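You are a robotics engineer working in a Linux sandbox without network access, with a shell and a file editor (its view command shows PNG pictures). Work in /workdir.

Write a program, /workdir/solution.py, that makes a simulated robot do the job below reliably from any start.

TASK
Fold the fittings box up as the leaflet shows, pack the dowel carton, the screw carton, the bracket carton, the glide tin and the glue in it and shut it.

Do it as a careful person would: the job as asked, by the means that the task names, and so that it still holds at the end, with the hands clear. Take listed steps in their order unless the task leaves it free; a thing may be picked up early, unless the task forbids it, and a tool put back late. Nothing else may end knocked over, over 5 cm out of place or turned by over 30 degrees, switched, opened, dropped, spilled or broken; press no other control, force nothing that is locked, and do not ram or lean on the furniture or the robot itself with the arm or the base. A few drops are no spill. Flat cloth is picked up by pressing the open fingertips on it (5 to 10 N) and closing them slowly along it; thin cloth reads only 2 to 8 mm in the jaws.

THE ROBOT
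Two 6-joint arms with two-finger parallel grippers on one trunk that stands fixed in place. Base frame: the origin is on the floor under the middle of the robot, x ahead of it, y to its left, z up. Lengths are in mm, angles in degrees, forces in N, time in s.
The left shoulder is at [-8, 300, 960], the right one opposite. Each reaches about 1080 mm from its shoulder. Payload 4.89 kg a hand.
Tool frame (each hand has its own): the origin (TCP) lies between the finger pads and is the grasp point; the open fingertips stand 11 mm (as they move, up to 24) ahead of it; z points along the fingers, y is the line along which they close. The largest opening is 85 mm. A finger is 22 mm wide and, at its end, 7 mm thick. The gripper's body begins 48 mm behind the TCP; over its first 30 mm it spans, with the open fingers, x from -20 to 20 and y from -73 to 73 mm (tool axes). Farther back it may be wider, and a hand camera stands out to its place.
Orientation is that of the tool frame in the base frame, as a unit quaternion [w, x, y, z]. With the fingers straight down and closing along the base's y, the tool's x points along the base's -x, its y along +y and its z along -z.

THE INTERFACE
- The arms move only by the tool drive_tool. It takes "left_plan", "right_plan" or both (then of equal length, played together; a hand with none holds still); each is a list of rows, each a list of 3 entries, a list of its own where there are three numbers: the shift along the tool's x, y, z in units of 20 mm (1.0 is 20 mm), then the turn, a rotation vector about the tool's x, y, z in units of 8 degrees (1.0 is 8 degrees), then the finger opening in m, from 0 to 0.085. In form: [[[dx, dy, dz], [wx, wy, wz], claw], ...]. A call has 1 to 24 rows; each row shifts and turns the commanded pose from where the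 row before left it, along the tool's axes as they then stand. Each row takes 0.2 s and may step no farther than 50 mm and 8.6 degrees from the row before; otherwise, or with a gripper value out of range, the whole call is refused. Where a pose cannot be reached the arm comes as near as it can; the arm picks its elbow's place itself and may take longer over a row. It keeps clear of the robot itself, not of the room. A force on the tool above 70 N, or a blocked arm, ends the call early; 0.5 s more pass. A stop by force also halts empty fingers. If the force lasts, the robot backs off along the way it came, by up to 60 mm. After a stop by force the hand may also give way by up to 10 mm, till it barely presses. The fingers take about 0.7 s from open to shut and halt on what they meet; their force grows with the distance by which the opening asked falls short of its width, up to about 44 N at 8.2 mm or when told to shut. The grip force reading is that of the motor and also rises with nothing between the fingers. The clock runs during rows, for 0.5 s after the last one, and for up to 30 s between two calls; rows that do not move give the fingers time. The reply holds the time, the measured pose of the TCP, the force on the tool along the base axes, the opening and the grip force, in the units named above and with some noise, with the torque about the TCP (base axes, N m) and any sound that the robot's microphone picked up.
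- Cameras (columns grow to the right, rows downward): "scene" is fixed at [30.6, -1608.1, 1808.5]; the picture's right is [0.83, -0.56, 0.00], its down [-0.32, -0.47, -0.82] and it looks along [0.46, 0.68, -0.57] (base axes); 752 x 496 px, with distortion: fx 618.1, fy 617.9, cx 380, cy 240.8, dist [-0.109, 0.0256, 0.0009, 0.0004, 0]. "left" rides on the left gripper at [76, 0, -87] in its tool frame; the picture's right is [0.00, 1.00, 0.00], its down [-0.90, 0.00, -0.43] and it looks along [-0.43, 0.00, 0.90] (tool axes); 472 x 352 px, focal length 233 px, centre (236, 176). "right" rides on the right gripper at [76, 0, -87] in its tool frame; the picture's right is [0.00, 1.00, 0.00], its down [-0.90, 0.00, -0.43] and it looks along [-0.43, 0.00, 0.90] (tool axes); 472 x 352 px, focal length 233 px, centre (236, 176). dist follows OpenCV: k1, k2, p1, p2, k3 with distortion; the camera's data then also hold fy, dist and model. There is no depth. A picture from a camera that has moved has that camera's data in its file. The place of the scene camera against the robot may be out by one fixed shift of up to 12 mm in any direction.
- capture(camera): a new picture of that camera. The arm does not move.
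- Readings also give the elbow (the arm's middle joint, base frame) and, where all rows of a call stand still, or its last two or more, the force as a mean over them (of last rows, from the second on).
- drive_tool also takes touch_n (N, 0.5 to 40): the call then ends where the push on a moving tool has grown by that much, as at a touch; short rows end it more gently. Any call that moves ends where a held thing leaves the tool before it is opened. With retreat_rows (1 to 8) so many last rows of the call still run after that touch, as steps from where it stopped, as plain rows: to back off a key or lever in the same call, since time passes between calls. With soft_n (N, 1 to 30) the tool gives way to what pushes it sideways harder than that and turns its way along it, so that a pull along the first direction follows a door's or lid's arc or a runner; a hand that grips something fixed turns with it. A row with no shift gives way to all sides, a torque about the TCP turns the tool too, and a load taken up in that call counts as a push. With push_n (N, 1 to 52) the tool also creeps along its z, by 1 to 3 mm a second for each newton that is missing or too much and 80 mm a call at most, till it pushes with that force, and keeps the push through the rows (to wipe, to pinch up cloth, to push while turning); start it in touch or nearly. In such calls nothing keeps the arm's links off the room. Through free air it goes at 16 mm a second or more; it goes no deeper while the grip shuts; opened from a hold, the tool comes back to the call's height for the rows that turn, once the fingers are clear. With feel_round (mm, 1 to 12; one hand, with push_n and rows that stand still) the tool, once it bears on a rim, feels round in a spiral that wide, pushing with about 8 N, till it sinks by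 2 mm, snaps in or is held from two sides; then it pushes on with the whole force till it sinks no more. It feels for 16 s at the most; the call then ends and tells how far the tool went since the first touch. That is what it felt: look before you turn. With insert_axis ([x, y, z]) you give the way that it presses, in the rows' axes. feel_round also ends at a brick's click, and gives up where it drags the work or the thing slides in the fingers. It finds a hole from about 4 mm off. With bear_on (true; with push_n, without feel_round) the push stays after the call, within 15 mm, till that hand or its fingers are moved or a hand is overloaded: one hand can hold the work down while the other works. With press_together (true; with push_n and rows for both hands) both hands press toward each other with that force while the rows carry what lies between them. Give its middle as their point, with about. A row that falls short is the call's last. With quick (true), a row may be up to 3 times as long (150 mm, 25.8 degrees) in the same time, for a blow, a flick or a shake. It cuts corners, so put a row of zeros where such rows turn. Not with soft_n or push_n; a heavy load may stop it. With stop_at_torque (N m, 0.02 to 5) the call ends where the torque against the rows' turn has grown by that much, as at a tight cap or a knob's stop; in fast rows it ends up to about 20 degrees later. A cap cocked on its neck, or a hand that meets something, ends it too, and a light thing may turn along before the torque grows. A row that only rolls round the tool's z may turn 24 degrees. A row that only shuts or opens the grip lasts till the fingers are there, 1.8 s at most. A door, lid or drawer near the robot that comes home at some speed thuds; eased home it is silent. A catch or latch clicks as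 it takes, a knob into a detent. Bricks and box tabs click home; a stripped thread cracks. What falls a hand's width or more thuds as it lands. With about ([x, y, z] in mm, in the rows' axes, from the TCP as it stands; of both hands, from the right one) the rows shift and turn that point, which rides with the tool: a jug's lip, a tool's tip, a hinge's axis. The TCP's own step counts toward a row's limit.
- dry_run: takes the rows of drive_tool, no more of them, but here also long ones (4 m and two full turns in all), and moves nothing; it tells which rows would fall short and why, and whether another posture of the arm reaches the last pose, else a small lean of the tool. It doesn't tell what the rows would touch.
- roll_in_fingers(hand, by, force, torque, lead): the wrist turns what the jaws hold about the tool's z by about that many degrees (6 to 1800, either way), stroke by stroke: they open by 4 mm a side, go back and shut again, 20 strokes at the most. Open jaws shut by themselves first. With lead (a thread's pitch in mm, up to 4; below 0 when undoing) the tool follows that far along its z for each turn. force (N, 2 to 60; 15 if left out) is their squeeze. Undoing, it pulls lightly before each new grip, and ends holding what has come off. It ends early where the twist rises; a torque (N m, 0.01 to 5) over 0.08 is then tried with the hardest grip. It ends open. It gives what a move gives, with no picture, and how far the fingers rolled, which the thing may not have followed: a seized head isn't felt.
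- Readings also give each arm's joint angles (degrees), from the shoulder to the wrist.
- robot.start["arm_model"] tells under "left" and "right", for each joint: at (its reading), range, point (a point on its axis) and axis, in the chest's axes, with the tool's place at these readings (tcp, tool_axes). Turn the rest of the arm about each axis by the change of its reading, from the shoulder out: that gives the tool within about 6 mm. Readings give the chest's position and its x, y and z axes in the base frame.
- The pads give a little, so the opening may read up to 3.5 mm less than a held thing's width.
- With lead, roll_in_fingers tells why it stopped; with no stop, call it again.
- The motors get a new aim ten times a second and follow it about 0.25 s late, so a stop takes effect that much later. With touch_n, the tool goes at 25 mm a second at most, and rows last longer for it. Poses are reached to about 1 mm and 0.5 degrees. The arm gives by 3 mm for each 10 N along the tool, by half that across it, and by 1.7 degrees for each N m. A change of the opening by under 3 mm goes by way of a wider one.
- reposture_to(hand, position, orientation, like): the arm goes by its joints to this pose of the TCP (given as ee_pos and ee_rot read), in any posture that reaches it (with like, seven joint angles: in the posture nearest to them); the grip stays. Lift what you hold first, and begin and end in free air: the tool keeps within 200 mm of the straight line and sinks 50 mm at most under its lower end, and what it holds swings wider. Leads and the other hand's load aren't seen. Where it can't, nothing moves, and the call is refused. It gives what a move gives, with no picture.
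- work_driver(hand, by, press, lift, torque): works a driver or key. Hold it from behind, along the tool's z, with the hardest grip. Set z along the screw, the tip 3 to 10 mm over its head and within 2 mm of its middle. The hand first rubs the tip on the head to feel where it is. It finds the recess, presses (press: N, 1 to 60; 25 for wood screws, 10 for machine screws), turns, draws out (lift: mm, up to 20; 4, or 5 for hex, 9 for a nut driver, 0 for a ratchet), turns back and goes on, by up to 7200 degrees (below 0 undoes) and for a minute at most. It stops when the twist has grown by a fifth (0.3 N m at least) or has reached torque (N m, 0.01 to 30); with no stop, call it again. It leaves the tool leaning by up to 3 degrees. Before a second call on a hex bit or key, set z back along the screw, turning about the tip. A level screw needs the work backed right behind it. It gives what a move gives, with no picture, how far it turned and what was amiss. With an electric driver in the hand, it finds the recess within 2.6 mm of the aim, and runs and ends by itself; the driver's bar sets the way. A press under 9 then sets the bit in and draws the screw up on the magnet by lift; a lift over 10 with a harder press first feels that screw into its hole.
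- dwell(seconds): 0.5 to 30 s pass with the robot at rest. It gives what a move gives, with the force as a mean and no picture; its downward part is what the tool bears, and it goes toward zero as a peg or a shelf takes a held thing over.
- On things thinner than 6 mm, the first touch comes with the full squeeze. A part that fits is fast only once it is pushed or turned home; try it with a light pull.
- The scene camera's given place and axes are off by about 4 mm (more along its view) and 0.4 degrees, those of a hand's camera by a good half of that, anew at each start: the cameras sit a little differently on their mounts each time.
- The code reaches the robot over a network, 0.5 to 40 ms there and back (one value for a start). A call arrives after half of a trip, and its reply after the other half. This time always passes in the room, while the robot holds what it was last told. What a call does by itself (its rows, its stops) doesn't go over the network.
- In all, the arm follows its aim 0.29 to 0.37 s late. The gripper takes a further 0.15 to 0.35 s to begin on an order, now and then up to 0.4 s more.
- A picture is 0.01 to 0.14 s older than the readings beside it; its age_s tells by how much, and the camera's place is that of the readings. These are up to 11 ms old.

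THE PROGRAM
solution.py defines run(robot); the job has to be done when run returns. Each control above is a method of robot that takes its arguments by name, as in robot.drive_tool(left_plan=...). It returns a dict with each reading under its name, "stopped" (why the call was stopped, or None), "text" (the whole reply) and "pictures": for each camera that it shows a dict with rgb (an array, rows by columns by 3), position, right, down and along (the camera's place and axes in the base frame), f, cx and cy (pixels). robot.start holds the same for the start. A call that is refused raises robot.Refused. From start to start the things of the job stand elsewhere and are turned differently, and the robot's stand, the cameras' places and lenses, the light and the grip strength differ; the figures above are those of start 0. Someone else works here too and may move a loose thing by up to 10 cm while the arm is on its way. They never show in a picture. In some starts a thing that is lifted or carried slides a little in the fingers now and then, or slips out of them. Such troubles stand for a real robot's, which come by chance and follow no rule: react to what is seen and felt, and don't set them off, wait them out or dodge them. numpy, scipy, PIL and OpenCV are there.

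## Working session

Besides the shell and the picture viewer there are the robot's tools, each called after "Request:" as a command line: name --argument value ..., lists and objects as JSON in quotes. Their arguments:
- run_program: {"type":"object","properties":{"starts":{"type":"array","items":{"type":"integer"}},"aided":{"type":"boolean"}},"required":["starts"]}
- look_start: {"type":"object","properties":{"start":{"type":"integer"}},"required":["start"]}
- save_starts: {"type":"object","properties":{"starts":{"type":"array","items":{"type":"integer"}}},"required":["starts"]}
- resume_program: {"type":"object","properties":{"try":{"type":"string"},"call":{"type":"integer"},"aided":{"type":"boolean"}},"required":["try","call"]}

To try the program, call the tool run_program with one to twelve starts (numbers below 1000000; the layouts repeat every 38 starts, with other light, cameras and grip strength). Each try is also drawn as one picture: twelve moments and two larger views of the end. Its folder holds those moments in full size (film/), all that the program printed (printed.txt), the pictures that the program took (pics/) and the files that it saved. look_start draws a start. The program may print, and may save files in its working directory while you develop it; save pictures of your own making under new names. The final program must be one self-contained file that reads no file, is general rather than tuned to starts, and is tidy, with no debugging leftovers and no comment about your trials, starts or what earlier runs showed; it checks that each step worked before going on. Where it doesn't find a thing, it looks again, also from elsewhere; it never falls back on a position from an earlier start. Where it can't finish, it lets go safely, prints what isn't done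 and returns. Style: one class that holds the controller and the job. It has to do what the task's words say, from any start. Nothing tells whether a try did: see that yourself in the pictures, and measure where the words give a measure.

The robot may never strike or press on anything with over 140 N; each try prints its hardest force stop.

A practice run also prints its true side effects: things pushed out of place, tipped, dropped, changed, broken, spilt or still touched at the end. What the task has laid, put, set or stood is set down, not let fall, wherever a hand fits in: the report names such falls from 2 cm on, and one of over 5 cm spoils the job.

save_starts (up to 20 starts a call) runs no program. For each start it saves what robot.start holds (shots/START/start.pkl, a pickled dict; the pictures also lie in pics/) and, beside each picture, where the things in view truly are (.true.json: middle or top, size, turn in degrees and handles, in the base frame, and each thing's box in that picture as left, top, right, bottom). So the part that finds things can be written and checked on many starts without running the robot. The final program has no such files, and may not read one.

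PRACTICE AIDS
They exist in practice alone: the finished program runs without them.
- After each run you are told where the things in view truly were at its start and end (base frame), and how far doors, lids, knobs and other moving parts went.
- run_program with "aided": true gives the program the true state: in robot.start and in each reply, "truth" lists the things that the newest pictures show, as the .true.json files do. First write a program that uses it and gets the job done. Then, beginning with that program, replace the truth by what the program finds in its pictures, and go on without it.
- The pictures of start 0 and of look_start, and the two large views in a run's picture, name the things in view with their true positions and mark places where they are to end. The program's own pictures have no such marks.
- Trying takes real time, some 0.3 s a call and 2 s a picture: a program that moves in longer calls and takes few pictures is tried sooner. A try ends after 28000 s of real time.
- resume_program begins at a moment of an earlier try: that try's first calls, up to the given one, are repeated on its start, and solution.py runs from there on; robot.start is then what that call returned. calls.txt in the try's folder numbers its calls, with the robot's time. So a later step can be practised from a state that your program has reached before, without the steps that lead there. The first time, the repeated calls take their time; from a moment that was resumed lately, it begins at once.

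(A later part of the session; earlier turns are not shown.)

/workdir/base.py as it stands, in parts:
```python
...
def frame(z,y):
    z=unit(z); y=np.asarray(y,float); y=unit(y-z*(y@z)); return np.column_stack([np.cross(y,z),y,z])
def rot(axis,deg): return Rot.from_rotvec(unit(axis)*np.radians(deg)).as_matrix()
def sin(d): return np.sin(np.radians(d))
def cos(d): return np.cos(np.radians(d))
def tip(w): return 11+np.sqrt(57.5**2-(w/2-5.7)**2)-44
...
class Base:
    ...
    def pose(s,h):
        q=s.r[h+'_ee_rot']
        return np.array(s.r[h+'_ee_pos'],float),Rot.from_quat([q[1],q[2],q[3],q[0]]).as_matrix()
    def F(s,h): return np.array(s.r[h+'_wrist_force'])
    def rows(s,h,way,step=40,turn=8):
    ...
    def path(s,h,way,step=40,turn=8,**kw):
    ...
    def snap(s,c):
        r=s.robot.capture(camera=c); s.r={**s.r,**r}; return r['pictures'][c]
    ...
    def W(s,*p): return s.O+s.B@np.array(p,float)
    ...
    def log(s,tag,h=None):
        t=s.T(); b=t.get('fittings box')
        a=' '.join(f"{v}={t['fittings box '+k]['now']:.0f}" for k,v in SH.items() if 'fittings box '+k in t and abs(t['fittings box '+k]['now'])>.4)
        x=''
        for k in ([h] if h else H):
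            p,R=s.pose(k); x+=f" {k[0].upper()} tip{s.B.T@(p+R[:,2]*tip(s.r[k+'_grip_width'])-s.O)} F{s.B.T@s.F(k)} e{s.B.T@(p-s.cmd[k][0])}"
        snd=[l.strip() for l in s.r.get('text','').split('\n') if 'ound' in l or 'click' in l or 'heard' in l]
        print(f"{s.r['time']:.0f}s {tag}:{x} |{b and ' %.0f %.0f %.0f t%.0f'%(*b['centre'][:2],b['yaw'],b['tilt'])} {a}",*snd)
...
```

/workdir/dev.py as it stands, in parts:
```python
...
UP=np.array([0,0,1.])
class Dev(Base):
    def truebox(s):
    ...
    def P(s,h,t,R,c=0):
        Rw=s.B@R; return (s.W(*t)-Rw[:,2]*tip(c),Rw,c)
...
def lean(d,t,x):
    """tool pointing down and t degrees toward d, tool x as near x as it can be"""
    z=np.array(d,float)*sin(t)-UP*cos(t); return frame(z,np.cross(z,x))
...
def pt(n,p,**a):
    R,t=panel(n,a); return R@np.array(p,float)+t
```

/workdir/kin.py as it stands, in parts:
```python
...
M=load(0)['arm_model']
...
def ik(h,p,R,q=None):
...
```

Request:
resume_program --try "025_start10" --call 211 --aided true

```text
start 10: the program ran to its end; ended at 618 s after 173 calls; force stops 0; side effects: none; picture: runs/034_start10/film.png
truly, at the start (base frame, mm): fittings box middle [769.0, -367.0, 741.0], turned 175.0 degrees; dowel carton middle [642.0, -113.0, 753.0], turned 96.0 degrees; fittings box inside top [769.0, -368.0, 743.0], turned 175.0 degrees; screw carton middle [662.0, -17.0, 752.0], turned 71.0 degrees; bracket carton middle [939.0, -176.0, 754.0], turned 30.0 degrees; glide tin middle [781.0, -107.0, 751.0], turned 172.0 degrees; glue middle [837.0, -16.0, 750.0], turned -42.0 degrees; fittings box right side middle [642.0, -356.0, 741.0], turned to 0.0 degrees (shut 90.0, open 0.0); fittings box right back ear middle [632.0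, -471.0, 741.0], turned to 0.0 degrees (shut 90.0, open 0.0); fittings box right front ear middle [653.0, -238.0, 741.0], turned to -0.0 degrees (shut 90.0, open 0.0); fittings box right lid wing middle [632.0, -587.0, 741.0], turned to 0.0 degrees (shut 90.0, open 0.0); fittings box back wall middle [758.0, -483.0, 741.0], turned to -0.0 degrees (shut 90.0, open 0.0); fittings box front wall middle [779.0, -250.0, 741.0], turned to -0.0 degrees (shut 90.0, open 0.0); fittings box wall top middle [781.0, -222.0, 741.0], turned to -0.0 degrees (shut 90.0, open 0.0); fittings box inner wall middle [784.0, -194.0, 741.0], turned to -0.0 degrees (shut 90.0, open 0.0); fittings box lid middle [749.0, -594.0, 741.0], turned to 0.0 degrees (shut 90.0, open 0.0)
truly, at the end (base frame, mm): fittings box middle [758.0, -65.0, 741.0], turned -179.0 degrees; dowel carton middle [765.0, -107.0, 756.0], turned 93.0 degrees; fittings box inside top [758.0, -66.0, 743.0], turned -179.0 degrees; screw carton middle [819.0, -111.0, 755.0], turned -89.0 degrees; bracket carton middle [829.0, -899.0, 754.0], turned -32.0 degrees; glide tin middle [712.0, -42.0, 754.0], turned 47.0 degrees; glue middle [791.0, -43.0, 753.0], turned 1.0 degrees; fittings box lid flap middle [762.0, -329.0, 882.0], turned to 94.6 degrees (shut 90.0, open 0.0); fittings box wall top middle [756.0, 24.0, 792.0], turned to 81.4 degrees (shut 90.0, open 0.0); fittings box front wall middle [756.0, 27.0, 767.0], turned to 89.5 degrees (shut 90.0, open 0.0); fittings box inner wall middle [756.0, 20.0, 768.0], turned to 97.7 degrees (shut 90.0, open 0.0); fittings box lid middle [761.0, -270.0, 818.0], turned to -0.7 degrees (shut 90.0, open 0.0); fittings box right lid wing middle [653.0, -265.0, 833.0], turned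 to 55.9 degrees (shut 90.0, open 0.0); fittings box left lid wing middle [869.0, -262.0, 833.0], turned to 56.8 degrees (shut 90.0, open 0.0); fittings box left side middle [860.0, -63.0, 767.0], turned to 88.8 degrees (shut 90.0, open 0.0); fittings box right side middle [656.0, -66.0, 767.0], turned to 88.7 degrees (shut 90.0, open 0.0)
truly, parts that move: fittings box right side turns from 90 (shut) to 0 (open) degrees: 0 at the start, 0 to 88.8 on the way, 88.7 at the end; fittings box right back ear turns from 90 (shut) to 0 (open) degrees: 0 at the start, 0 to 158.8 on the way, 89.1 at the end; fittings box right front ear turns from 90 (shut) to 0 (open) degrees: -0 at the start, -0 to -0 on the way, -0 at the end; fittings box right lid wing turns from 90 (shut) to 0 (open) degrees: 0 at the start, 0 to 110.9 on the way, 55.9 at the end; fittings box back wall turns from 90 (shut) to 0 (open) degrees: -0 at the start, -0.2 to 85.2 on the way, 34.3 at the end; fittings box front wall turns from 90 (shut) to 0 (open) degrees: -0 at the start, -0 to 89.7 on the way, 89.5 at the end; fittings box wall top turns from 90 (shut) to 0 (open) degrees: -0 at the start, -0 to 81.4 on the way, 81.4 at the end; fittings box inner wall turns from 90 (shut) to 0 (open) degrees: -0 at the start, -0 to 99.3 on the way, 97.7 at the end

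496s up: R tip[ 98.8  80.6 146.2] F[-3.1  1.1  0.2] e[1.9 1.3 1.1] | 762 -65 -179 t0 Ls=89 Lfe=90 Lbe=89 fw=90 wt=81 iw=98 lid=6 flap=95 Rw=89
503s down: R tip[ 99.2 190.4 107.5] F[3.1 0.5 1.3] e[2.1 0.7 0.8] | 762 -65 -179 t0 Rs=89 Ls=89 Lbe=88 fw=90 wt=81 iw=98 lid=2 flap=95 Rw=89
504s off: L tip[-31.  -28.9   6.7] F[ 1.8  1.  30.5] e[-2.   0.5 -0.3] R tip[107.  150.1 151.2] F[0.  0.5 0.5] e[ 1.9  0.4 -0.2] | 762 -65 -179 t0 Rs=89 Ls=89 Lbe=88 fw=90 wt=81 iw=98 flap=95 Rw=56
SHORT ["left joints allow a turn about the tool's z of: [100.0, -240.0]"]
box [762.1 -64.8 740. ] 181.1 11
{'name': 'dowel carton', 'centre': [662.0, -1001.0, 753.0], 'size': [66.0, 44.0, 26.0], 'yaw': 46.0, 'tilt': 0, 'foot_top_z': [740.0, 766.0]}
dowel carton 42.7
526s set: R tip[-0.2 42.1 12. ] F[-0.2  0.5  1.9] e[0. 0. 0.] | 762 -65 -179 t0 Rs=89 Ls=89 Rbe=89 Lbe=88 fw=90 wt=81 iw=98 bw=35
{'name': 'screw carton', 'centre': [752.0, -960.0, 752.0], 'size': [58.0, 40.0, 24.0], 'yaw': -38.0, 'tilt': 0, 'foot_top_z': [740.0, 764.0]}
screw carton 40.1
548s set: R tip[-60.   46.2  13.9] F[-0.1 -0.4 -0.6] e[0. 0. 0.] | 762 -65 -179 t0 Rs=89 Ls=89 Rbe=89 Lbe=88 fw=90 wt=81 iw=98 bw=35 Lw=57
{'name': 'bracket carton', 'centre': [829.0, -899.0, 754.0], 'size': [50.0, 44.0, 28.0], 'yaw': -32.0, 'tilt': 0, 'foot_top_z': [740.0, 768.0]}
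SHORT ['right hand out of reach, approached as far as the arm can: row 4 (row 4: joint 3 at its end (1 is at the shoulder); short by 7.0 mm and 1.0 degrees)', "right joints allow a turn about the tool's z of: [180.0, -160.0]"]
bracket carton 67.9
569s set: R tip[58.5 50.   5.3] F[-0.6 -0.1 -0.5] e[-1.4  0.  -1.6] | 762 -65 -179 t0 Rs=89 Ls=89 Rbe=89 Lbe=88 fw=90 wt=81 iw=98 bw=35 Rw=56
{'name': 'glue', 'centre': [752.0, -852.0, 750.0], 'size': [80.0, 34.0, 20.0], 'yaw': -32.0, 'tilt': 0, 'foot_top_z': [740.0, 760.0]}
glue 34.1
592s set: R tip[-32.3 -21.3  13.1] F[ 0.3 -0.2  1. ] e[0. 0. 0.] | 758 -65 -179 t0 Rs=89 Ls=89 Rbe=89 Lbe=88 fw=90 wt=81 iw=98 bw=34 lid=-1
{'name': 'glide tin', 'centre': [663.0, -773.0, 751.0], 'size': [43.0, 43.0, 22.0], 'yaw': 136.0, 'tilt': 0, 'foot_top_z': [740.0, 762.0]}
glide tin 42.7
613s set: R tip[ 49.9 -22.7  11.1] F[ 0.6 -0.8  0.2] e[0. 0. 0.] | 758 -65 -179 t0 Rs=89 Ls=89 Rbe=89 Lbe=88 fw=90 wt=81 iw=98 bw=34 lid=-1
618s packed: L tip[   1.8 -198.1  202.2] F[-0.6  0.5  0.1] e[0.8 1.5 2.2] R tip[ 12.9 386.9 210.3] F[-0.5 -0.3  0.2] e[ 3.4  1.9 -1.5] | 758 -65 -179 t0 Rs=89 Ls=89 fw=90 wt=81 iw=98 lid=-1 flap=95 Rw=56 Lw=57
```

```bash
cd /workdir; tail -1 runs/034_start10/calls.txt; cat > solution.py <<'EOF'
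import sys,os
sys.path.insert(0,'/workdir')
from dev import *
X=np.array([1.,0,0])
def run(robot):
    b=Dev(robot); W=b.W; D=b.D; b.claw={'left':0,'right':54}
    b.snap('right'); b.snap('left'); b.snap('scene'); b.truebox()
    def V(bw,lid,x2,s=135,n=0,tilt=20,w=85):
        t=max(115,bw+lid); es=np.array([0,cos(t),sin(t)]); en=np.array([0,-sin(t),cos(t)])
        z=en*cos(tilt)+X*sin(tilt); R=frame(z,np.cross(z,-es)); y=-X*cos(tilt)+en*sin(tilt)
        f1=pt('lid',(x2+w*cos(tilt),141.5+s,n),bw=bw,lid=lid)
        return b.P('right',f1+y*w/2,R,w)
    L=frame([-.5,.35,-.8],[1,0,0]); off=11*abs(L[0,0])+7.5*abs(L[0,1])
    def N(lid,x): return b.P('left',pt('lid',(x+off,141.5+125,1.5+24),bw=90,lid=lid),L,0)
    def both(a,c,**kw):
        l=b.rows('left',a,40,8); r=b.rows('right',c,40,8); n=max(len(l),len(r))
        l+=[[[0,0,0],[0,0,0],l[-1][2]]]*(n-len(l)); r+=[[[0,0,0],[0,0,0],r[-1][2]]]*(n-len(r))
        b.r=robot.drive_tool(left_plan=l,right_plan=r,**kw)
        if b.r['stopped']: print(b.r['stopped'])
        b.snap('scene'); b.snap('left')
    h='right'
    b.path(h,[b.P(h,(-80,400,230),lean([0,-1,0],30,[0,1,0]),85),(W(-100,430,150),V(35,0,-130)[1]),V(22,0,-130,150,-10)]); b.snap('scene'); b.log('under',h)
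    b.path('left',[N(20,175)])
    for a in (35,50,65,80,90):
        b.path(h,[V(k,0,-130,150-max(0,k-50)*.375) for k in (a-7,a)]); b.snap('scene'); b.snap('left'); b.log(f'bw {a}',h)
    both([N(20,135)],[V(90,k,-130) for k in (7,14,20)]); b.log('lid 20')
    both([N(20,x) for x in (125,115,105,98,98)],[V(90,20,-x) for x in (125,115,105,98,98)]); b.log('wings')
    for a in (30,40,50,60,70):
        both([N(k,98) for k in (a-5,a)],[V(90,k,-98) for k in (a-5,a)]); b.log(f'lid {a}')
    both([N(70,x) for x in (110,130)],[V(90,70,-x) for x in (105,110)]); b.log('wings free')
    b.path(h,[V(90,70,-110,n=-k) for k in (5,10,20,30)]); b.snap('scene'); b.snap('left'); b.log('lid free')
    b.r=robot.dwell(seconds=10); b.snap('scene'); b.snap('left'); b.log('dwelt')
EOF
```

```text
384 617.5 s capture
```

Request:
resume_program --try "034_start10" --call 384 --aided true

```text
start 10: the program ran to its end; ended at 654 s after 52 calls; force stops 0; side effects: kit glides is still touched; picture: runs/035_start10/film.png
truly, at the start (base frame, mm): fittings box middle [769.0, -367.0, 741.0], turned 175.0 degrees; dowel carton middle [642.0, -113.0, 753.0], turned 96.0 degrees; fittings box inside top [769.0, -368.0, 743.0], turned 175.0 degrees; screw carton middle [662.0, -17.0, 752.0], turned 71.0 degrees; bracket carton middle [939.0, -176.0, 754.0], turned 30.0 degrees; glide tin middle [781.0, -107.0, 751.0], turned 172.0 degrees; glue middle [837.0, -16.0, 750.0], turned -42.0 degrees; fittings box right side middle [642.0, -356.0, 741.0], turned to 0.0 degrees (shut 90.0, open 0.0); fittings box right back ear middle [632.0, -471.0, 741.0], turned to 0.0 degrees (shut 90.0, open 0.0); fittings box right front ear middle [653.0, -238.0, 741.0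], turned to -0.0 degrees (shut 90.0, open 0.0); fittings box right lid wing middle [632.0, -587.0, 741.0], turned to 0.0 degrees (shut 90.0, open 0.0); fittings box back wall middle [758.0, -483.0, 741.0], turned to -0.0 degrees (shut 90.0, open 0.0); fittings box front wall middle [779.0, -250.0, 741.0], turned to -0.0 degrees (shut 90.0, open 0.0); fittings box wall top middle [781.0, -222.0, 741.0], turned to -0.0 degrees (shut 90.0, open 0.0); fittings box inner wall middle [784.0, -194.0, 741.0], turned to -0.0 degrees (shut 90.0, open 0.0); fittings box lid middle [749.0, -594.0, 741.0], turned to 0.0 degrees (shut 90.0, open 0.0)
truly, at the end (base frame, mm): fittings box middle [758.0, -65.0, 741.0], turned -179.0 degrees; dowel carton middle [765.0, -107.0, 756.0], turned 93.0 degrees; fittings box inside top [758.0, -66.0, 743.0], turned -179.0 degrees; screw carton middle [819.0, -111.0, 755.0], turned -89.0 degrees; bracket carton middle [829.0, -899.0, 754.0], turned -32.0 degrees; glide tin middle [733.0, -540.0, 751.0], turned 77.0 degrees; glue middle [790.0, -43.0, 753.0], turned 1.0 degrees; fittings box right side middle [656.0, -66.0, 767.0], turned to 88.7 degrees (shut 90.0, open 0.0); fittings box right back ear middle [685.0, -155.0, 767.0], turned to 89.1 degrees (shut 90.0, open 0.0); fittings box wall top middle [756.0, 24.0, 792.0], turned to 81.4 degrees (shut 90.0, open 0.0); fittings box inner wall middle [756.0, 20.0, 768.0], turned to 97.7 degrees (shut 90.0, open 0.0); fittings box front wall middle [756.0, 27.0, 767.0], turned to 89.5 degrees (shut 90.0, open 0.0); fittings box back wall middle [760.0, -177.0, 756.0], turned to 34.3 degrees (shut 90.0, open 0.0); fittings box right lid wing middle [653.0, -265.0, 833.0], turned to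 55.9 degrees (shut 90.0, open 0.0); fittings box left side middle [860.0, -63.0, 767.0], turned to 88.8 degrees (shut 90.0, open 0.0); fittings box left back ear middle [833.0, -152.0, 767.0], turned to 88.4 degrees (shut 90.0, open 0.0)
truly, parts that move: fittings box right side turns from 90 (shut) to 0 (open) degrees: 0 at the start, 0 to 88.8 on the way, 88.7 at the end; fittings box right back ear turns from 90 (shut) to 0 (open) degrees: 0 at the start, 0 to 158.8 on the way, 89.1 at the end; fittings box right front ear turns from 90 (shut) to 0 (open) degrees: -0 at the start, -0 to -0 on the way, -0 at the end; fittings box right lid wing turns from 90 (shut) to 0 (open) degrees: 0 at the start, 0 to 110.9 on the way, 55.9 at the end; fittings box back wall turns from 90 (shut) to 0 (open) degrees: -0 at the start, -0.2 to 85.2 on the way, 34.3 at the end; fittings box front wall turns from 90 (shut) to 0 (open) degrees: -0 at the start, -0 to 89.7 on the way, 89.5 at the end; fittings box wall top turns from 90 (shut) to 0 (open) degrees: -0 at the start, -0 to 81.4 on the way, 81.4 at the end; fittings box inner wall turns from 90 (shut) to 0 (open) degrees: -0 at the start, -0 to 99.3 on the way, 97.7 at the end
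=56
SHORT ['right hand out of reach, approached as far as the arm can: row 1 (row 1: joint 3 at its end (1 is at the shoulder); short by 34.0 mm and 7.0 degrees)', "right joints allow a turn about the tool's z of: [20.0, -320.0]"]
632s bw 90: R tip[-13.3 536.9  83.9] F[-0.8  0.2  0.9] e[0. 0. 0.] | 758 -65 -179 t0 Rs=89 Rbe=89 fw=90 wt=81 iw=98 bw=34 lid=-1 flap=95 Rw=56
633s lid 20: L tip[161.   26.4 161. ] F[0.4 0.4 0.8] e[19.6  0.2  0.2] R tip[-13.3 533.2  84.5] F[0.6 0.1 0.5] e[ 73.2 488.4 -84.5] | 758 -65 -179 t0 Rs=89 Rbe=89 fw=90 wt=81 iw=98 bw=34 lid=-1 flap=95 Rw=56
635s wings: L tip[124.1  25.7 160.4] F[-0.1 -0.3  1. ] e[19.7 -0.5 -0.4] R tip[-11.3 556.2  75.4] F[-0.3  0.3  0.7] e[ 43.3 511.5 -93.6] | 758 -65 -179 t0 Rs=89 Rbe=89 Lbe=88 fw=90 wt=81 iw=98 bw=34 lid=-1 Rw=56
636s lid 30: L tip[124.4   8.5 147.5] F[-0.5  0.  -0.1] e[19.9  0.3 -0.3] R tip[  4.9 551.7  58.7] F[ 0.2  0.4 -0.2] e[ 60.1 528.4 -99.6] | 758 -65 -179 t0 Rs=89 Rbe=89 Lbe=88 fw=90 wt=81 iw=98 bw=34 lid=-1 Rw=56
637s lid 40: L tip[124.1  -7.4 131.3] F[0.1 1.  0.6] e[19.6 -0.2 -0.6] R tip[ 17.2 546.8  40. ] F[-0.8  0.4 -0.2] e[  73.9  543.  -103.5] | 758 -65 -179 t0 Rs=89 Ls=89 Rbe=89 Lbe=88 fw=90 wt=81 iw=98 bw=34 Rw=56
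638s lid 50: L tip[124.1 -19.8 113.5] F[ 0.4 -0.   0.4] e[19.7 -0.1 -0. ] R tip[ 24.  539.2  23.6] F[ 0.2 -0.7  5.7] e[  82.6  552.2 -102.8] | 758 -65 -179 t0 Rs=89 Ls=89 Rbe=89 Lbe=88 fw=90 wt=81 iw=98 bw=34 Rw=56
639s lid 60: L tip[124.6 -29.5  93.4] F[ 0.1 -0.  -0.1] e[20.1 -0.8  0.1] R tip[ 27.8 533.3   9.2] F[ 0.4  3.  27.8] e[ 87.8 559.7 -95.3] | 758 -65 -179 t0 Rs=89 Ls=89 Rbe=89 Lbe=88 fw=90 wt=81 iw=98 bw=34 Rw=56
641s lid 70: L tip[125.5 -35.2  71.7] F[ 0.4 -0.7 -0.4] e[21.1 -1.1 -0.1] R tip[ 28.1 526.9   2.5] F[ 8.7  2.7 59.9] e[ 90.2 563.1 -79.5] | 758 -65 -179 t0 Rs=89 Ls=89 Rbe=89 Lbe=88 fw=90 wt=81 iw=98 bw=34 Rw=56
642s wings free: L tip[157.  -34.7  70.5] F[ 0.9  0.1 -0.3] e[20.6 -0.6 -1.3] R tip[ 28.2 516.4   1.6] F[ 6.6  0.6 50.7] e[102.3 552.3 -80.4] | 758 -65 -179 t0 Rs=89 Ls=89 Rbe=89 fw=90 wt=81 iw=98 bw=34 flap=95 Rw=56
643s lid free: L tip[156.1 -34.4  69.5] F[-1.3 -0.5 -0.1] e[19.6 -0.2 -2.3] R tip[ 28.7 524.9  12.1] F[-1.4  3.3 10.9] e[102.6 550.6 -99.4] | 758 -65 -179 t0 Rs=89 Ls=89 Rbe=89 Lbe=88 fw=90 wt=81 iw=98 bw=34 Rw=56
654s dwelt: L tip[156.1 -34.4  69.5] F[-0.1 -0.6  0. ] e[19.6 -0.2 -2.3] R tip[ 28.7 524.9  12.2] F[-0.7  3.9 12.8] e[102.6 550.6 -99.3] | 758 -65 -179 t0 Rs=89 Ls=89 Rbe=89 Lbe=88 fw=90 wt=81 iw=98 bw=34 Rw=56
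```

```bash
cd /workdir; cat runs/035*/printed.txt | cut -c1-260 | sed 's/Rs=.*iw=9[0-9]//'
```

```text
box [757.8 -64.7 740. ] 181.07 10
SHORT ["right joints allow a turn about the tool's z of: [90.0, -250.0]"]
622s under: R tip[ 14.  705.6  78.7] F[-0.6  0.4  0.7] e[0. 0. 0.] | 758 -65 -179 t0  bw=34 flap=95
SHORT ['right hand out of reach, approached as far as the arm can: row 7 (row 7: joint 3 at its end (1 is at the shoulder); short by 9.0 mm and 3.0 degrees)', "right joints allow a turn about the tool's z of: [20.0, -320.0]"]
629s bw 35: R tip[-16.  548.1  82. ] F[-0.2 -0.2 -1.4] e[0. 0. 0.] | 758 -65 -179 t0  bw=34 lid=-1 flap=95 Rw=56
SHORT ['right hand out of reach, approached as far as the arm can: row 1 (row 1: joint 3 at its end (1 is at the shoulder); short by 24.0 mm and 7.0 degrees)', "right joints allow a turn about the tool's z of: [20.0, -320.0]"]
630s bw 50: R tip[-15.1 545.4  82.7] F[-0.2  0.3  0.4] e[0. 0. 0.] | 758 -65 -179 t0  bw=34 lid=-1 flap=95 Rw=56
SHORT ['right hand out of reach, approached as far as the arm can: row 1 (row 1: joint 3 at its end (1 is at the shoulder); short by 28.0 mm and 7.0 degrees)', "right joints allow a turn about the tool's z of: [20.0, -320.0]"]
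631s bw 65: R tip[-14.4 543.   82.4] F[ 0.2 -0.4  0.5] e[0. 0. 0.] | 758 -65 -179 t0  bw=34 lid=-1 flap=95 Rw=56
SHORT ['right hand out of reach, approached as far as the arm can: row 1 (row 1: joint 3 at its end (1 is at the shoulder); short by 31.0 mm and 7.0 degrees)', "right joints allow a turn about the tool's z of: [20.0, -320.0]"]
632s bw 80: R tip[-14.3 539.4  83.5] F[0.  0.1 0.3] e[0. 0. 0.] | 758 -65 -179 t0  bw=34 lid=-1 flap=95 Rw=56
SHORT ['right hand out of reach, approached as far as the arm can: row 1 (row 1: joint 3 at its end (1 is at the shoulder); short by 34.0 mm and 7.0 degrees)', "right joints allow a turn about the tool's z of: [20.0, -320.0]"]
632s bw 90: R tip[-13.3 536.9  83.9] F[-0.8  0.2  0.9] e[0. 0. 0.] | 758 -65 -179 t0  bw=34 lid=-1 flap=95 Rw=56
633s lid 20: L tip[161.   26.4 161. ] F[0.4 0.4 0.8] e[19.6  0.2  0.2] R tip[-13.3 533.2  84.5] F[0.6 0.1 0.5] e[ 73.2 488.4 -84.5] | 758 -65 -179 t0  bw=34 lid=-1 flap=95 Rw=56
635s wings: L tip[124.1  25.7 160.4] F[-0.1 -0.3  1. ] e[19.7 -0.5 -0.4] R tip[-11.3 556.2  75.4] F[-0.3  0.3  0.7] e[ 43.3 511.5 -93.6] | 758 -65 -179 t0  bw=34 lid=-1 Rw=56
636s lid 30: L tip[124.4   8.5 147.5] F[-0.5  0.  -0.1] e[19.9  0.3 -0.3] R tip[  4.9 551.7  58.7] F[ 0.2  0.4 -0.2] e[ 60.1 528.4 -99.6] | 758 -65 -179 t0  bw=34 lid=-1 Rw=56
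637s lid 40: L tip[124.1  -7.4 131.3] F[0.1 1.  0.6] e[19.6 -0.2 -0.6] R tip[ 17.2 546.8  40. ] F[-0.8  0.4 -0.2] e[  73.9  543.  -103.5] | 758 -65 -179 t0  bw=34 Rw=56
638s lid 50: L tip[124.1 -19.8 113.5] F[ 0.4 -0.   0.4] e[19.7 -0.1 -0. ] R tip[ 24.  539.2  23.6] F[ 0.2 -0.7  5.7] e[  82.6  552.2 -102.8] | 758 -65 -179 t0  bw=34 Rw=56
639s lid 60: L tip[124.6 -29.5  93.4] F[ 0.1 -0.  -0.1] e[20.1 -0.8  0.1] R tip[ 27.8 533.3   9.2] F[ 0.4  3.  27.8] e[ 87.8 559.7 -95.3] | 758 -65 -179 t0  bw=34 Rw=56
641s lid 70: L tip[125.5 -35.2  71.7] F[ 0.4 -0.7 -0.4] e[21.1 -1.1 -0.1] R tip[ 28.1 526.9   2.5] F[ 8.7  2.7 59.9] e[ 90.2 563.1 -79.5] | 758 -65 -179 t0  bw=34 Rw=56
642s wings free: L tip[157.  -34.7  70.5] F[ 0.9  0.1 -0.3] e[20.6 -0.6 -1.3] R tip[ 28.2 516.4   1.6] F[ 6.6  0.6 50.7] e[102.3 552.3 -80.4] | 758 -65 -179 t0  bw=34 flap=95 Rw=56
643s lid free: L tip[156.1 -34.4  69.5] F[-1.3 -0.5 -0.1] e[19.6 -0.2 -2.3] R tip[ 28.7 524.9  12.1] F[-1.4  3.3 10.9] e[102.6 550.6 -99.4] | 758 -65 -179 t0  bw=34 Rw=56
654s dwelt: L tip[156.1 -34.4  69.5] F[-0.1 -0.6  0. ] e[19.6 -0.2 -2.3] R tip[ 28.7 524.9  12.2] F[-0.7  3.9 12.8] e[102.6 550.6 -99.3] | 758 -65 -179 t0  bw=34 Rw=56
```

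```bash
cd /workdir; diff <(cut -d' ' -f1-3 runs/034_start10/calls.txt) <(cut -d' ' -f1-3 runs/035_start10/calls.txt) | head -30; echo; diff <(cut -d' ' -f1-3 runs/031_start10/calls.txt) <(cut -d' ' -f1-3 runs/032_start10/calls.txt) | head -5; sed -n 372,386p runs/034_start10/calls.txt; echo; sed -n 372,386p runs/035_start10/calls.txt
```

```text
376,384c376,436
< 376 607.7 s
< 377 608.9 s
< 378 609.7 s
< 379 610.5 s
< 380 611.3 s
< 381 612.1 s
< 382 613.3 s
< 383 617.5 s
< 384 617.5 s
---
> 376 605.8 s
> 377 607.0 s
> 378 607.8 s
> 379 608.6 s
> 380 609.4 s
> 381 610.2 s
> 382 611.1 s
> 383 616.4 s
> 384 616.4 s
> 385 616.4 s
> 386 616.4 s
> 387 616.4 s
> 388 618.2 s
> 389 621.6 s
> 390 621.6 s
> 391 626.9 s
> 392 629.0 s
> 393 629.0 s
> 394 629.0 s

372,409c372,460
< 372 592.3 s
< 373 593.3 s
< 374 594.1 s
< 375 594.9 s
372 598.4 s drive_tool
373 598.4 s capture
374 598.5 s capture
375 602.3 s drive_tool
376 607.7 s drive_tool
377 608.9 s drive_tool
378 609.7 s drive_tool
379 610.5 s drive_tool
380 611.3 s drive_tool
381 612.1 s drive_tool
382 613.3 s drive_tool
383 617.5 s drive_tool
384 617.5 s capture

372 598.4 s drive_tool
373 598.4 s capture
374 598.5 s capture
375 602.3 s drive_tool
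376 605.8 s drive_tool
377 607.0 s drive_tool
378 607.8 s drive_tool
379 608.6 s drive_tool
380 609.4 s drive_tool
381 610.2 s drive_tool
382 611.1 s drive_tool
383 616.4 s drive_tool
384 616.4 s capture
385 616.4 s capture
386 616.4 s capture
```

View /workdir/runs/035_start10/film.png

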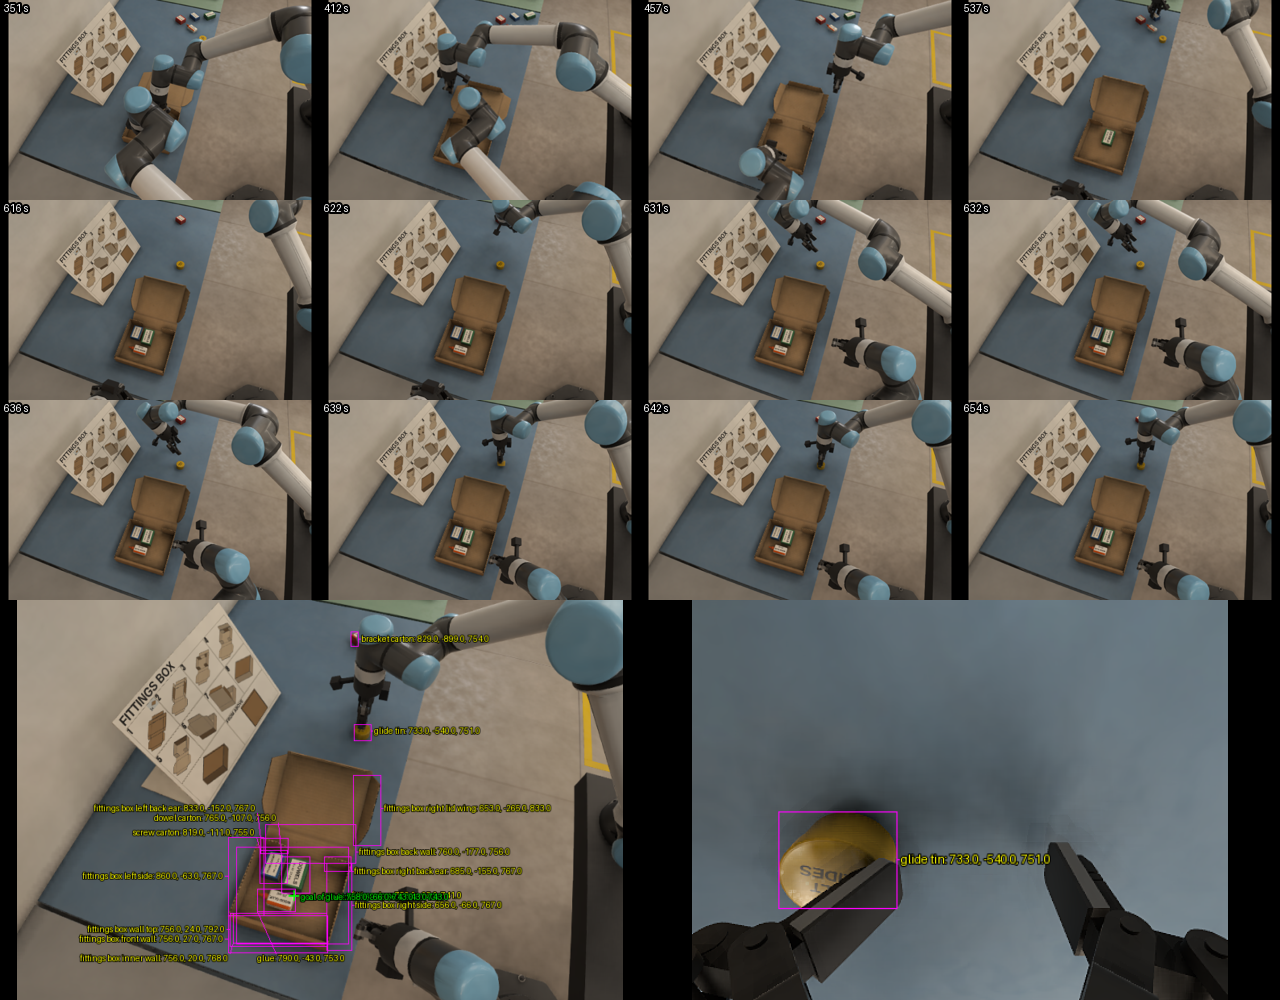

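```bash
cd /workdir; awk '$2>500 && $2<516' runs/034_start10/calls.txt | tr '\n' ';'; echo
cat > /tmp/reach.py <<'EOF'
import sys; sys.path.insert(0,'/workdir')
from dev import *
from kin import *
X=np.array([1.,0,0])
def P(O,B,t,R,c): Rw=B@R; return O+B@np.array(t,float)-Rw[:,2]*tip(c),Rw
def V(bw,lid,x2,s=135,n=0,tilt=20,w=85):
    t=max(115,bw+lid); es=np.array([0,cos(t),sin(t)]); en=np.array([0,-sin(t),cos(t)])
    z=en*cos(tilt)+X*sin(tilt); R=frame(z,np.cross(z,-es)); y=-X*cos(tilt)+en*sin(tilt)
    return pt('lid',(x2+w*cos(tilt),141.5+s,n),bw=bw,lid=lid)+y*w/2,R,w
L=frame([-.5,.35,-.8],[1,0,0])
for yaw in (180,150,135):
  for x in (730,810):
    O=np.array([x,-100,740.]); B=rot(UP,yaw); out=[]
    for h,a in [('right',V(22,0,-130,150,-10)),('right',V(60,0,-130)),('right',V(90,20,-130)),('right',V(90,70,-98)),('right',V(90,90,-40,tilt=0)),
                ('left',(pt('lid',(140,266,25),bw=90,lid=20),L,0)),('left',(pt('lid',(108,266,25),bw=90,lid=70),L,0)),
                ('left',((0,-100,63),lean([0,1,0],45,[1,0,0]),0)),('left',((0,-100,63),lean([-.7,.7,0],25,[1,0,0]),0)),('left',((0,-88,20),lean([0,1,0],0,[1,0,0]),0))]:
        q,e=ik(h,*P(O,B,*a)); out.append(f'{h[0]} e{e:.0f} el{q[2]:.0f} w{q[4]:.0f}')
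    print(yaw,x,' | '.join(out))
print(np.array(M['right']['range']))
EOF
python3 /tmp/reach.py
```

```text
315 500.3 s dwell;316 500.3 s capture;317 502.7 s drive_tool;318 502.7 s capture;319 504.4 s drive_tool;320 504.4 s capture;321 504.4 s capture;322 505.6 s drive_tool;323 507.4 s drive_tool;324 509.4 s drive_tool;325 509.4 s capture;326 509.5 s capture;327 512.9 s drive_tool;328 512.9 s capture;329 512.9 s capture;
180 730 r e0 el25 w47 | r e0 el31 w42 | r e0 el35 w35 | r e0 el41 w68 | r e0 el74 w90 | l e0 el102 w91 | l e0 el107 w87 | l e0 el86 w46 | l e0 el90 w79 | l e0 el65 w90
180 810 r e445 el2 w33 | r e480 el2 w29 | r e357 el2 w34 | r e256 el2 w68 | r e0 el55 w90 | l e0 el91 w88 | l e0 el95 w84 | l e0 el69 w45 | l e0 el75 w79 | l e0 el44 w90
150 730 r e0 el101 w32 | r e0 el97 w27 | r e0 el88 w23 | r e0 el62 w63 | r e0 el70 w90 | l e0 el109 w65 | l e0 el105 w63 | l e0 el45 w49 | l e0 el73 w69 | l e0 el52 w90
150 810 r e0 el87 w30 | r e0 el82 w26 | r e0 el70 w23 | r e0 el36 w63 | r e0 el49 w90 | l e0 el96 w64 | l e0 el92 w62 | l e117 el2 w49 | l e0 el53 w68 | l e0 el22 w90
135 730 r e0 el127 w26 | r e0 el120 w23 | r e0 el102 w26 | r e0 el72 w62 | r e0 el68 w90 | l e0 el105 w57 | l e0 el98 w56 | l e202 el2 w54 | l e0 el60 w66 | l e0 el45 w90
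135 810 r e0 el115 w24 | r e0 el106 w24 | r e0 el86 w27 | r e0 el51 w62 | r e0 el47 w90 | l e0 el92 w56 | l e0 el83 w55 | l e569 el2 w42 | l e0 el34 w66 | l e157 el2 w90
[[-170.  170.]
 [ -95.  112.]
 [   0.    0.]
 [   2.  164.]
 [ -66.  273.]
 [-170.  170.]
 [-175.  175.]]
```

```bash
cd /workdir; cat >> dev.py <<'EOF'
X=np.array([1.,0,0])
class Close(Dev):
    def check(b,h):
        e=np.linalg.norm(b.pose(h)[0]-b.cmd[h][0])
        if e>9 or np.linalg.norm(b.F(h))>25: b.log('ABORT'); print(b.r['text'][-600:]); raise SystemExit
    def both(b,a,c,**kw):
        l=b.rows('left',a,40,8); r=b.rows('right',c,40,8); n=max(len(l),len(r))
        l+=[[[0,0,0],[0,0,0],l[-1][2]]]*(n-len(l)); r+=[[[0,0,0],[0,0,0],r[-1][2]]]*(n-len(r))
        b.r=b.robot.drive_tool(left_plan=l,right_plan=r,**kw)
        if b.r['stopped']: print(b.r['stopped'])
        b.check('left'); b.check('right')
        b.snap('scene'); b.snap('left')
    def V(b,bw,lid,x2,s=135,n=0,tilt=20,w=85):
        t=max(115,bw+lid); es=np.array([0,cos(t),sin(t)]); en=np.array([0,-sin(t),cos(t)])
        z=en*cos(tilt)+X*sin(tilt); R=frame(z,np.cross(z,-es)); y=-X*cos(tilt)+en*sin(tilt)
        f1=pt('lid',(x2+w*cos(tilt),141.5+s,n),bw=bw,lid=lid)
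        return b.P('right',f1+y*w/2,R,w)
    def N(b,lid,x):
        L=frame([-.5,.35,-.8],[1,0,0]); off=11*abs(L[0,0])+7.5*abs(L[0,1])
        return b.P('left',pt('lid',(x+off,141.5+125,1.5+24),bw=90,lid=lid),L,0)
    def safe(b,h,way,**kw):
        b.path(h,way,**kw); b.cmd[h]=(np.array(way[-1][0]),b.cmd[h][1]); b.check(h)
EOF
cat > solution.py <<'EOF'
import sys,os
sys.path.insert(0,'/workdir')
from dev import *
def run(robot):
  try: go(robot)
  except SystemExit: pass
def go(robot):
    b=Close(robot); W=b.W; D=b.D; b.claw={'left':0,'right':30}; V=b.V; N=b.N
    b.r=robot.dwell(seconds=.5); b.cmd={h:b.pose(h) for h in H}
    b.snap('right'); b.snap('left'); b.snap('scene'); b.truebox()
    b.safe('right',[(np.array([700,-550,1000]),frame(-UP,[1,0,0]),85)])
    h='left'; G=lean([0,1,0],0,[1,0,0])
    b.safe(h,[b.P(h,(0,-88,100),G,30),b.P(h,(0,-88,22),G,30)]); b.path(h,[b.P(h,(0,-88,22),G,0)]*4)
    b.O=np.array([762,-100,740.]); b.B=rot(UP,150)
    b.safe(h,[b.P(h,(0,-88,22),G,0)],step=10,turn=4); b.path(h,[b.P(h,(0,-88,22),G,30)]*3+[b.P(h,(0,-88,110),G,30)])
    b.snap('right'); b.snap('left'); b.snap('scene'); b.truebox(); b.log('turned')
    h='right'
    b.safe(h,[b.P(h,(-80,420,230),lean([0,-1,0],30,[0,1,0]),85),(W(-100,430,150),V(35,0,-130)[1]),V(22,0,-130,150,-10)]); b.snap('scene'); b.log('under',h)
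    b.safe('left',[N(20,175)])
    for a in (35,50,65,80,90):
        b.safe(h,[V(k,0,-130,150-max(0,k-50)*.375) for k in (a-7,a)]); b.snap('scene'); b.snap('left'); b.log(f'bw {a}',h)
    b.both([N(20,135)],[V(90,k,-130) for k in (7,14,20)]); b.log('lid 20')
    b.both([N(20,x) for x in (125,115,105,98,98)],[V(90,20,-x) for x in (125,115,105,98,98)]); b.log('wings')
    for a in (30,40,50,60,70):
        b.both([N(k,98) for k in (a-5,a)],[V(90,k,-98) for k in (a-5,a)]); b.log(f'lid {a}')
    b.both([N(70,x) for x in (110,130)],[V(90,70,-x) for x in (105,110)]); b.log('wings free')
    b.path(h,[V(90,70,-110,n=-k) for k in (5,10,20,30)]); b.snap('scene'); b.snap('left'); b.log('lid free')
    b.r=robot.dwell(seconds=10); b.snap('scene'); b.snap('left'); b.log('dwelt')
EOF
```

```text
(no output)
```

Request:
resume_program --try "034_start10" --call 326 --aided true

```text
start 10: the program ran to its end; ended at 560 s after 61 calls; force stops 0; side effects: kit box right dust is still touched; picture: runs/036_start10/film.png
truly, at the start (base frame, mm): fittings box middle [769.0, -367.0, 741.0], turned 175.0 degrees; dowel carton middle [642.0, -113.0, 753.0], turned 96.0 degrees; fittings box inside top [769.0, -368.0, 743.0], turned 175.0 degrees; screw carton middle [662.0, -17.0, 752.0], turned 71.0 degrees; bracket carton middle [939.0, -176.0, 754.0], turned 30.0 degrees; glide tin middle [781.0, -107.0, 751.0], turned 172.0 degrees; glue middle [837.0, -16.0, 750.0], turned -42.0 degrees; fittings box right side middle [642.0, -356.0, 741.0], turned to 0.0 degrees (shut 90.0, open 0.0); fittings box right back ear middle [632.0, -471.0, 741.0], turned to 0.0 degrees (shut 90.0, open 0.0); fittings box right front ear middle [653.0, -238.0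, 741.0], turned to -0.0 degrees (shut 90.0, open 0.0); fittings box right lid wing middle [632.0, -587.0, 741.0], turned to 0.0 degrees (shut 90.0, open 0.0); fittings box back wall middle [758.0, -483.0, 741.0], turned to -0.0 degrees (shut 90.0, open 0.0); fittings box front wall middle [779.0, -250.0, 741.0], turned to -0.0 degrees (shut 90.0, open 0.0); fittings box wall top middle [781.0, -222.0, 741.0], turned to -0.0 degrees (shut 90.0, open 0.0); fittings box inner wall middle [784.0, -194.0, 741.0], turned to -0.0 degrees (shut 90.0, open 0.0); fittings box lid middle [749.0, -594.0, 741.0], turned to 0.0 degrees (shut 90.0, open 0.0)
truly, at the end (base frame, mm): fittings box middle [810.0, 217.0, 755.0], turned 169.0 degrees; dowel carton middle [662.0, -1001.0, 753.0], turned 46.0 degrees; fittings box inside top [809.0, 215.0, 757.0], turned 169.0 degrees; screw carton middle [752.0, -960.0, 752.0], turned -38.0 degrees; bracket carton middle [829.0, -899.0, 754.0], turned -32.0 degrees; glue middle [752.0, -852.0, 750.0], turned -32.0 degrees; fittings box right lid wing middle [660.0, 23.0, 800.0], turned to 49.5 degrees (shut 90.0, open 0.0); fittings box lid flap middle [754.0, -72.0, 830.0], turned to 94.9 degrees (shut 90.0, open 0.0); fittings box lid middle [768.0, 1.0, 785.0], turned to -1.6 degrees (shut 90.0, open 0.0); fittings box left lid wing middle [874.0, -18.0, 801.0], turned to 56.6 degrees (shut 90.0, open 0.0); fittings box right back ear middle [720.0, 141.0, 767.0], turned to 88.7 degrees (shut 90.0, open 0.0); fittings box back wall middle [788.0, 105.0, 750.0], turned to 28.1 degrees (shut 90.0, open 0.0); fittings box right side middle [709.0, 233.0, 780.0], turned to 88.8 degrees (shut 90.0, open 0.0); fittings box left back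 ear middle [865.0, 113.0, 767.0], turned to 87.9 degrees (shut 90.0, open 0.0); fittings box left side middle [909.0, 194.0, 780.0], turned to 88.8 degrees (shut 90.0, open 0.0); fittings box wall top middle [825.0, 296.0, 819.0], turned to 81.8 degrees (shut 90.0, open 0.0)
truly, parts that move: fittings box right side turns from 90 (shut) to 0 (open) degrees: 0 at the start, 0 to 88.8 on the way, 88.8 at the end; fittings box right back ear turns from 90 (shut) to 0 (open) degrees: 0 at the start, 0 to 158.8 on the way, 88.7 at the end; fittings box right front ear turns from 90 (shut) to 0 (open) degrees: -0 at the start, -0 to -0 on the way, -0 at the end; fittings box right lid wing turns from 90 (shut) to 0 (open) degrees: 0 at the start, 0 to 110.9 on the way, 49.5 at the end; fittings box back wall turns from 90 (shut) to 0 (open) degrees: -0 at the start, -0.2 to 85.2 on the way, 28.1 at the end; fittings box front wall turns from 90 (shut) to 0 (open) degrees: -0 at the start, -0 to 89.7 on the way, 89.5 at the end; fittings box wall top turns from 90 (shut) to 0 (open) degrees: -0 at the start, -0 to 81.8 on the way, 81.8 at the end; fittings box inner wall turns from 90 (shut) to 0 (open) degrees: -0 at the start, -0 to 99.3 on the way, 97.4 at the end
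2.4 170.6] F[-0.1 -0.4 -0.1] e[-0.   0.5 -0.3] | 775 -72 152 t4 Rs=89 Ls=89 Rbe=89 Lbe=88 bw=53 lid=2 flap=95 Rw=56 Lw=57
538s bw 80: R tip[-89.6 114.1 181.2] F[-1.   0.3 -0.5] e[0.5 1.4 0.2] | 787 -31 155 t5 Rs=89 Ls=89 Rbe=89 Lbe=88 bw=53 lid=2 flap=95 Rw=56 Lw=57
538s bw 90: R tip[-89.2  80.4 180.8] F[ 0.9 -0.8 -1.5] e[0.9 0.5 0.4] | 797 4 158 t4 Rs=89 Ls=89 Rbe=89 Lbe=88 bw=54 lid=2 flap=95 Rw=56 Lw=57
540s lid 20: L tip[140.4  25.4 160.7] F[-0.4 -0.5  0.5] e[-1.1 -0.7 -0. ] R tip[-89.6  33.3 172.1] F[ 0.   0.1 -0.3] e[ 0.5 -0.4 -0.7] | 808 53 162 t2 Rs=89 Ls=89 Rbe=89 Lbe=88 bw=54 lid=2 flap=95 Rw=56 Lw=57
541s wings: L tip[102.7  26.5 160.9] F[ 0.5 -0.5  0.2] e[-1.8  0.3  0.2] R tip[-58.1  33.7 171.6] F[-0.7 -0.   0.9] e[ 0.1  0.1 -1.2] | 798 82 167 t0 Rs=89 Ls=89 Rbe=89 Lbe=88 bw=47 lid=1 flap=95 Rw=56 Lw=57
542s lid 30: L tip[102.3   8.6 148.5] F[-0.2 -0.1  0.2] e[-2.2  0.4  0.8] R tip[-58.4  13.8 161.9] F[ 0.5  0.9 -0.2] e[-0.3  1.  -0. ] | 803 109 169 t0 Rs=89 Ls=89 Rbe=89 Lbe=88 bw=44 lid=1 flap=95 Rw=56 Lw=57
543s lid 40: L tip[103.1  -7.8 132.8] F[0.5 0.5 0. ] e[-1.4 -0.5  1. ] R tip[-58.6  -3.9 146.3] F[-0.4 -0.2  0.2] e[-0.5  1.2 -0.3] | 806 136 170 t0 Rs=89 Ls=89 Rbe=89 Lbe=88 bw=38 flap=95 Rw=56 Lw=57
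544s lid 50: L tip[103.3 -18.9 114.2] F[-0.2  0.6  0.2] e[-1.2  0.8  0.8] R tip[-58.2 -19.6 127.8] F[0.2 0.9 0.8] e[-0.1  0.6 -0.5] | 808 168 172 t0 Rs=89 Ls=89 Rbe=89 Lbe=88 bw=32 lid=-1 flap=95 Rw=56 Lw=57
546s lid 60: L tip[102.9 -27.7  93.9] F[ 0.  -0.8  0.5] e[-1.6  1.1  0.7] R tip[-57.6 -30.  107.3] F[-0.2  0.4  0.2] e[ 0.5  1.9 -0.5] | 808 195 174 t3 Rs=89 Ls=89 Rbe=89 Lbe=88 bw=29 lid=-1 flap=97 Rw=56 Lw=57
546s lid 70: L tip[102.8 -34.5  72.9] F[0.4 0.8 0.4] e[-1.7 -0.3  1.2] R tip[-57.4 -38.9  86.1] F[-0.4  0.7 -0.2] e[0.7 0.9 0.6] | 805 218 176 t9 Rs=89 Ls=89 Rbe=89 Lbe=88 bw=28 lid=-1 flap=97 Rw=54 Lw=57
548s wings free: L tip[133.6 -34.4  71.8] F[ 0.1 -0.4 -0.1] e[-2.8 -0.2  0. ] R tip[-69.3 -38.9  84.9] F[-0.1  0.2  0.5] e[ 0.8  0.9 -0.6] | 809 217 169 t9 Rs=89 Ls=89 Rbe=89 Lbe=88 bw=28 lid=-2 flap=97 Rw=50 Lw=57
549s lid free: L tip[133.7 -34.3  71.9] F[-0.7  0.5 -0.2] e[-2.8 -0.1  0.2] R tip[-69.2 -28.1 113.2] F[ 0.2 -0.2 -0.7] e[ 0.9  1.5 -0.5] | 809 217 169 t9 Rs=89 Ls=89 Rbe=89 Lbe=88 bw=28 lid=-2 flap=95 Rw=50 Lw=57
560s dwelt: L tip[133.7 -34.3  71.9] F[ 0.  -0.1  0.1] e[-2.8 -0.1  0.2] R tip[-69.3 -28.2 113.2] F[ 0.   0.1 -0.2] e[ 0.9  1.3 -0.5] | 810 217 169 t9 Rs=89 Ls=89 Rbe=89 Lbe=88 bw=28 lid=-2 flap=95 Rw=50 Lw=57
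```

```bash
cd /workdir; cat runs/036*/printed.txt | cut -c1-260 | sed 's/Rs=.*iw=9[0-9]//' | head -14
```

```text
box [762.1 -64.8 740. ] 181.1 11
box [ 764.8 -101.6  740. ] 150.02 9
523s turned: L tip[  2.  -88.3 110.4] F[ 0.  -0.2 -0.7] e[-1.1 -0.4  0.4] R tip[-167.4  419.9  249.6] F[ 0.6 -0.9 -1.2] e[ 0.5 -1.   0.7] | 765 -102 150 t0  bw=34 flap=95
530s under: R tip[-91.3 267.4  59.4] F[-0.  -0.6  0.4] e[-1.2 -0.8 -0.3] | 765 -102 150 t0  lid=-0 flap=95 Lw=57
534s bw 35: R tip[-90.5 243.6 107.6] F[ 0.5 -0.3  0.5] e[-0.4  0.5 -1.3] | 765 -102 150 t0 Rs=89 Rbe=89 Lbe=88 wt=82 bw=38 lid=-0 flap=95 Rw=56 Lw=57
535s bw 50: R tip[-91.  208.3 147.5] F[-0.3  0.3  0.2] e[-0.9  0.2 -0.1] | 765 -101 150 t1 Rs=89 Ls=89 Rbe=89 Lbe=88 bw=51 lid=1 flap=95 Rw=56 Lw=57
536s bw 65: R tip[-90.1 162.4 170.6] F[-0.1 -0.4 -0.1] e[-0.   0.5 -0.3] | 775 -72 152 t4 Rs=89 Ls=89 Rbe=89 Lbe=88 bw=53 lid=2 flap=95 Rw=56 Lw=57
538s bw 80: R tip[-89.6 114.1 181.2] F[-1.   0.3 -0.5] e[0.5 1.4 0.2] | 787 -31 155 t5 Rs=89 Ls=89 Rbe=89 Lbe=88 bw=53 lid=2 flap=95 Rw=56 Lw=57
538s bw 90: R tip[-89.2  80.4 180.8] F[ 0.9 -0.8 -1.5] e[0.9 0.5 0.4] | 797 4 158 t4 Rs=89 Ls=89 Rbe=89 Lbe=88 bw=54 lid=2 flap=95 Rw=56 Lw=57
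540s lid 20: L tip[140.4  25.4 160.7] F[-0.4 -0.5  0.5] e[-1.1 -0.7 -0. ] R tip[-89.6  33.3 172.1] F[ 0.   0.1 -0.3] e[ 0.5 -0.4 -0.7] | 808 53 162 t2 Rs=89 Ls=89 Rbe=89 Lbe=88 bw=54 lid=2 flap=95 Rw=56 Lw=57
541s wings: L tip[102.7  26.5 160.9] F[ 0.5 -0.5  0.2] e[-1.8  0.3  0.2] R tip[-58.1  33.7 171.6] F[-0.7 -0.   0.9] e[ 0.1  0.1 -1.2] | 798 82 167 t0 Rs=89 Ls=89 Rbe=89 Lbe=88 bw=47 lid=1 flap=95 Rw=56 Lw=57
542s lid 30: L tip[102.3   8.6 148.5] F[-0.2 -0.1  0.2] e[-2.2  0.4  0.8] R tip[-58.4  13.8 161.9] F[ 0.5  0.9 -0.2] e[-0.3  1.  -0. ] | 803 109 169 t0 Rs=89 Ls=89 Rbe=89 Lbe=88 bw=44 lid=1 flap=95 Rw=56 Lw=57
543s lid 40: L tip[103.1  -7.8 132.8] F[0.5 0.5 0. ] e[-1.4 -0.5  1. ] R tip[-58.6  -3.9 146.3] F[-0.4 -0.2  0.2] e[-0.5  1.2 -0.3] | 806 136 170 t0 Rs=89 Ls=89 Rbe=89 Lbe=88 bw=38 flap=95 Rw=56 Lw=57
544s lid 50: L tip[103.3 -18.9 114.2] F[-0.2  0.6  0.2] e[-1.2  0.8  0.8] R tip[-58.2 -19.6 127.8] F[0.2 0.9 0.8] e[-0.1  0.6 -0.5] | 808 168 172 t0 Rs=89 Ls=89 Rbe=89 Lbe=88 bw=32 lid=-1 flap=95 Rw=56 Lw=57
```

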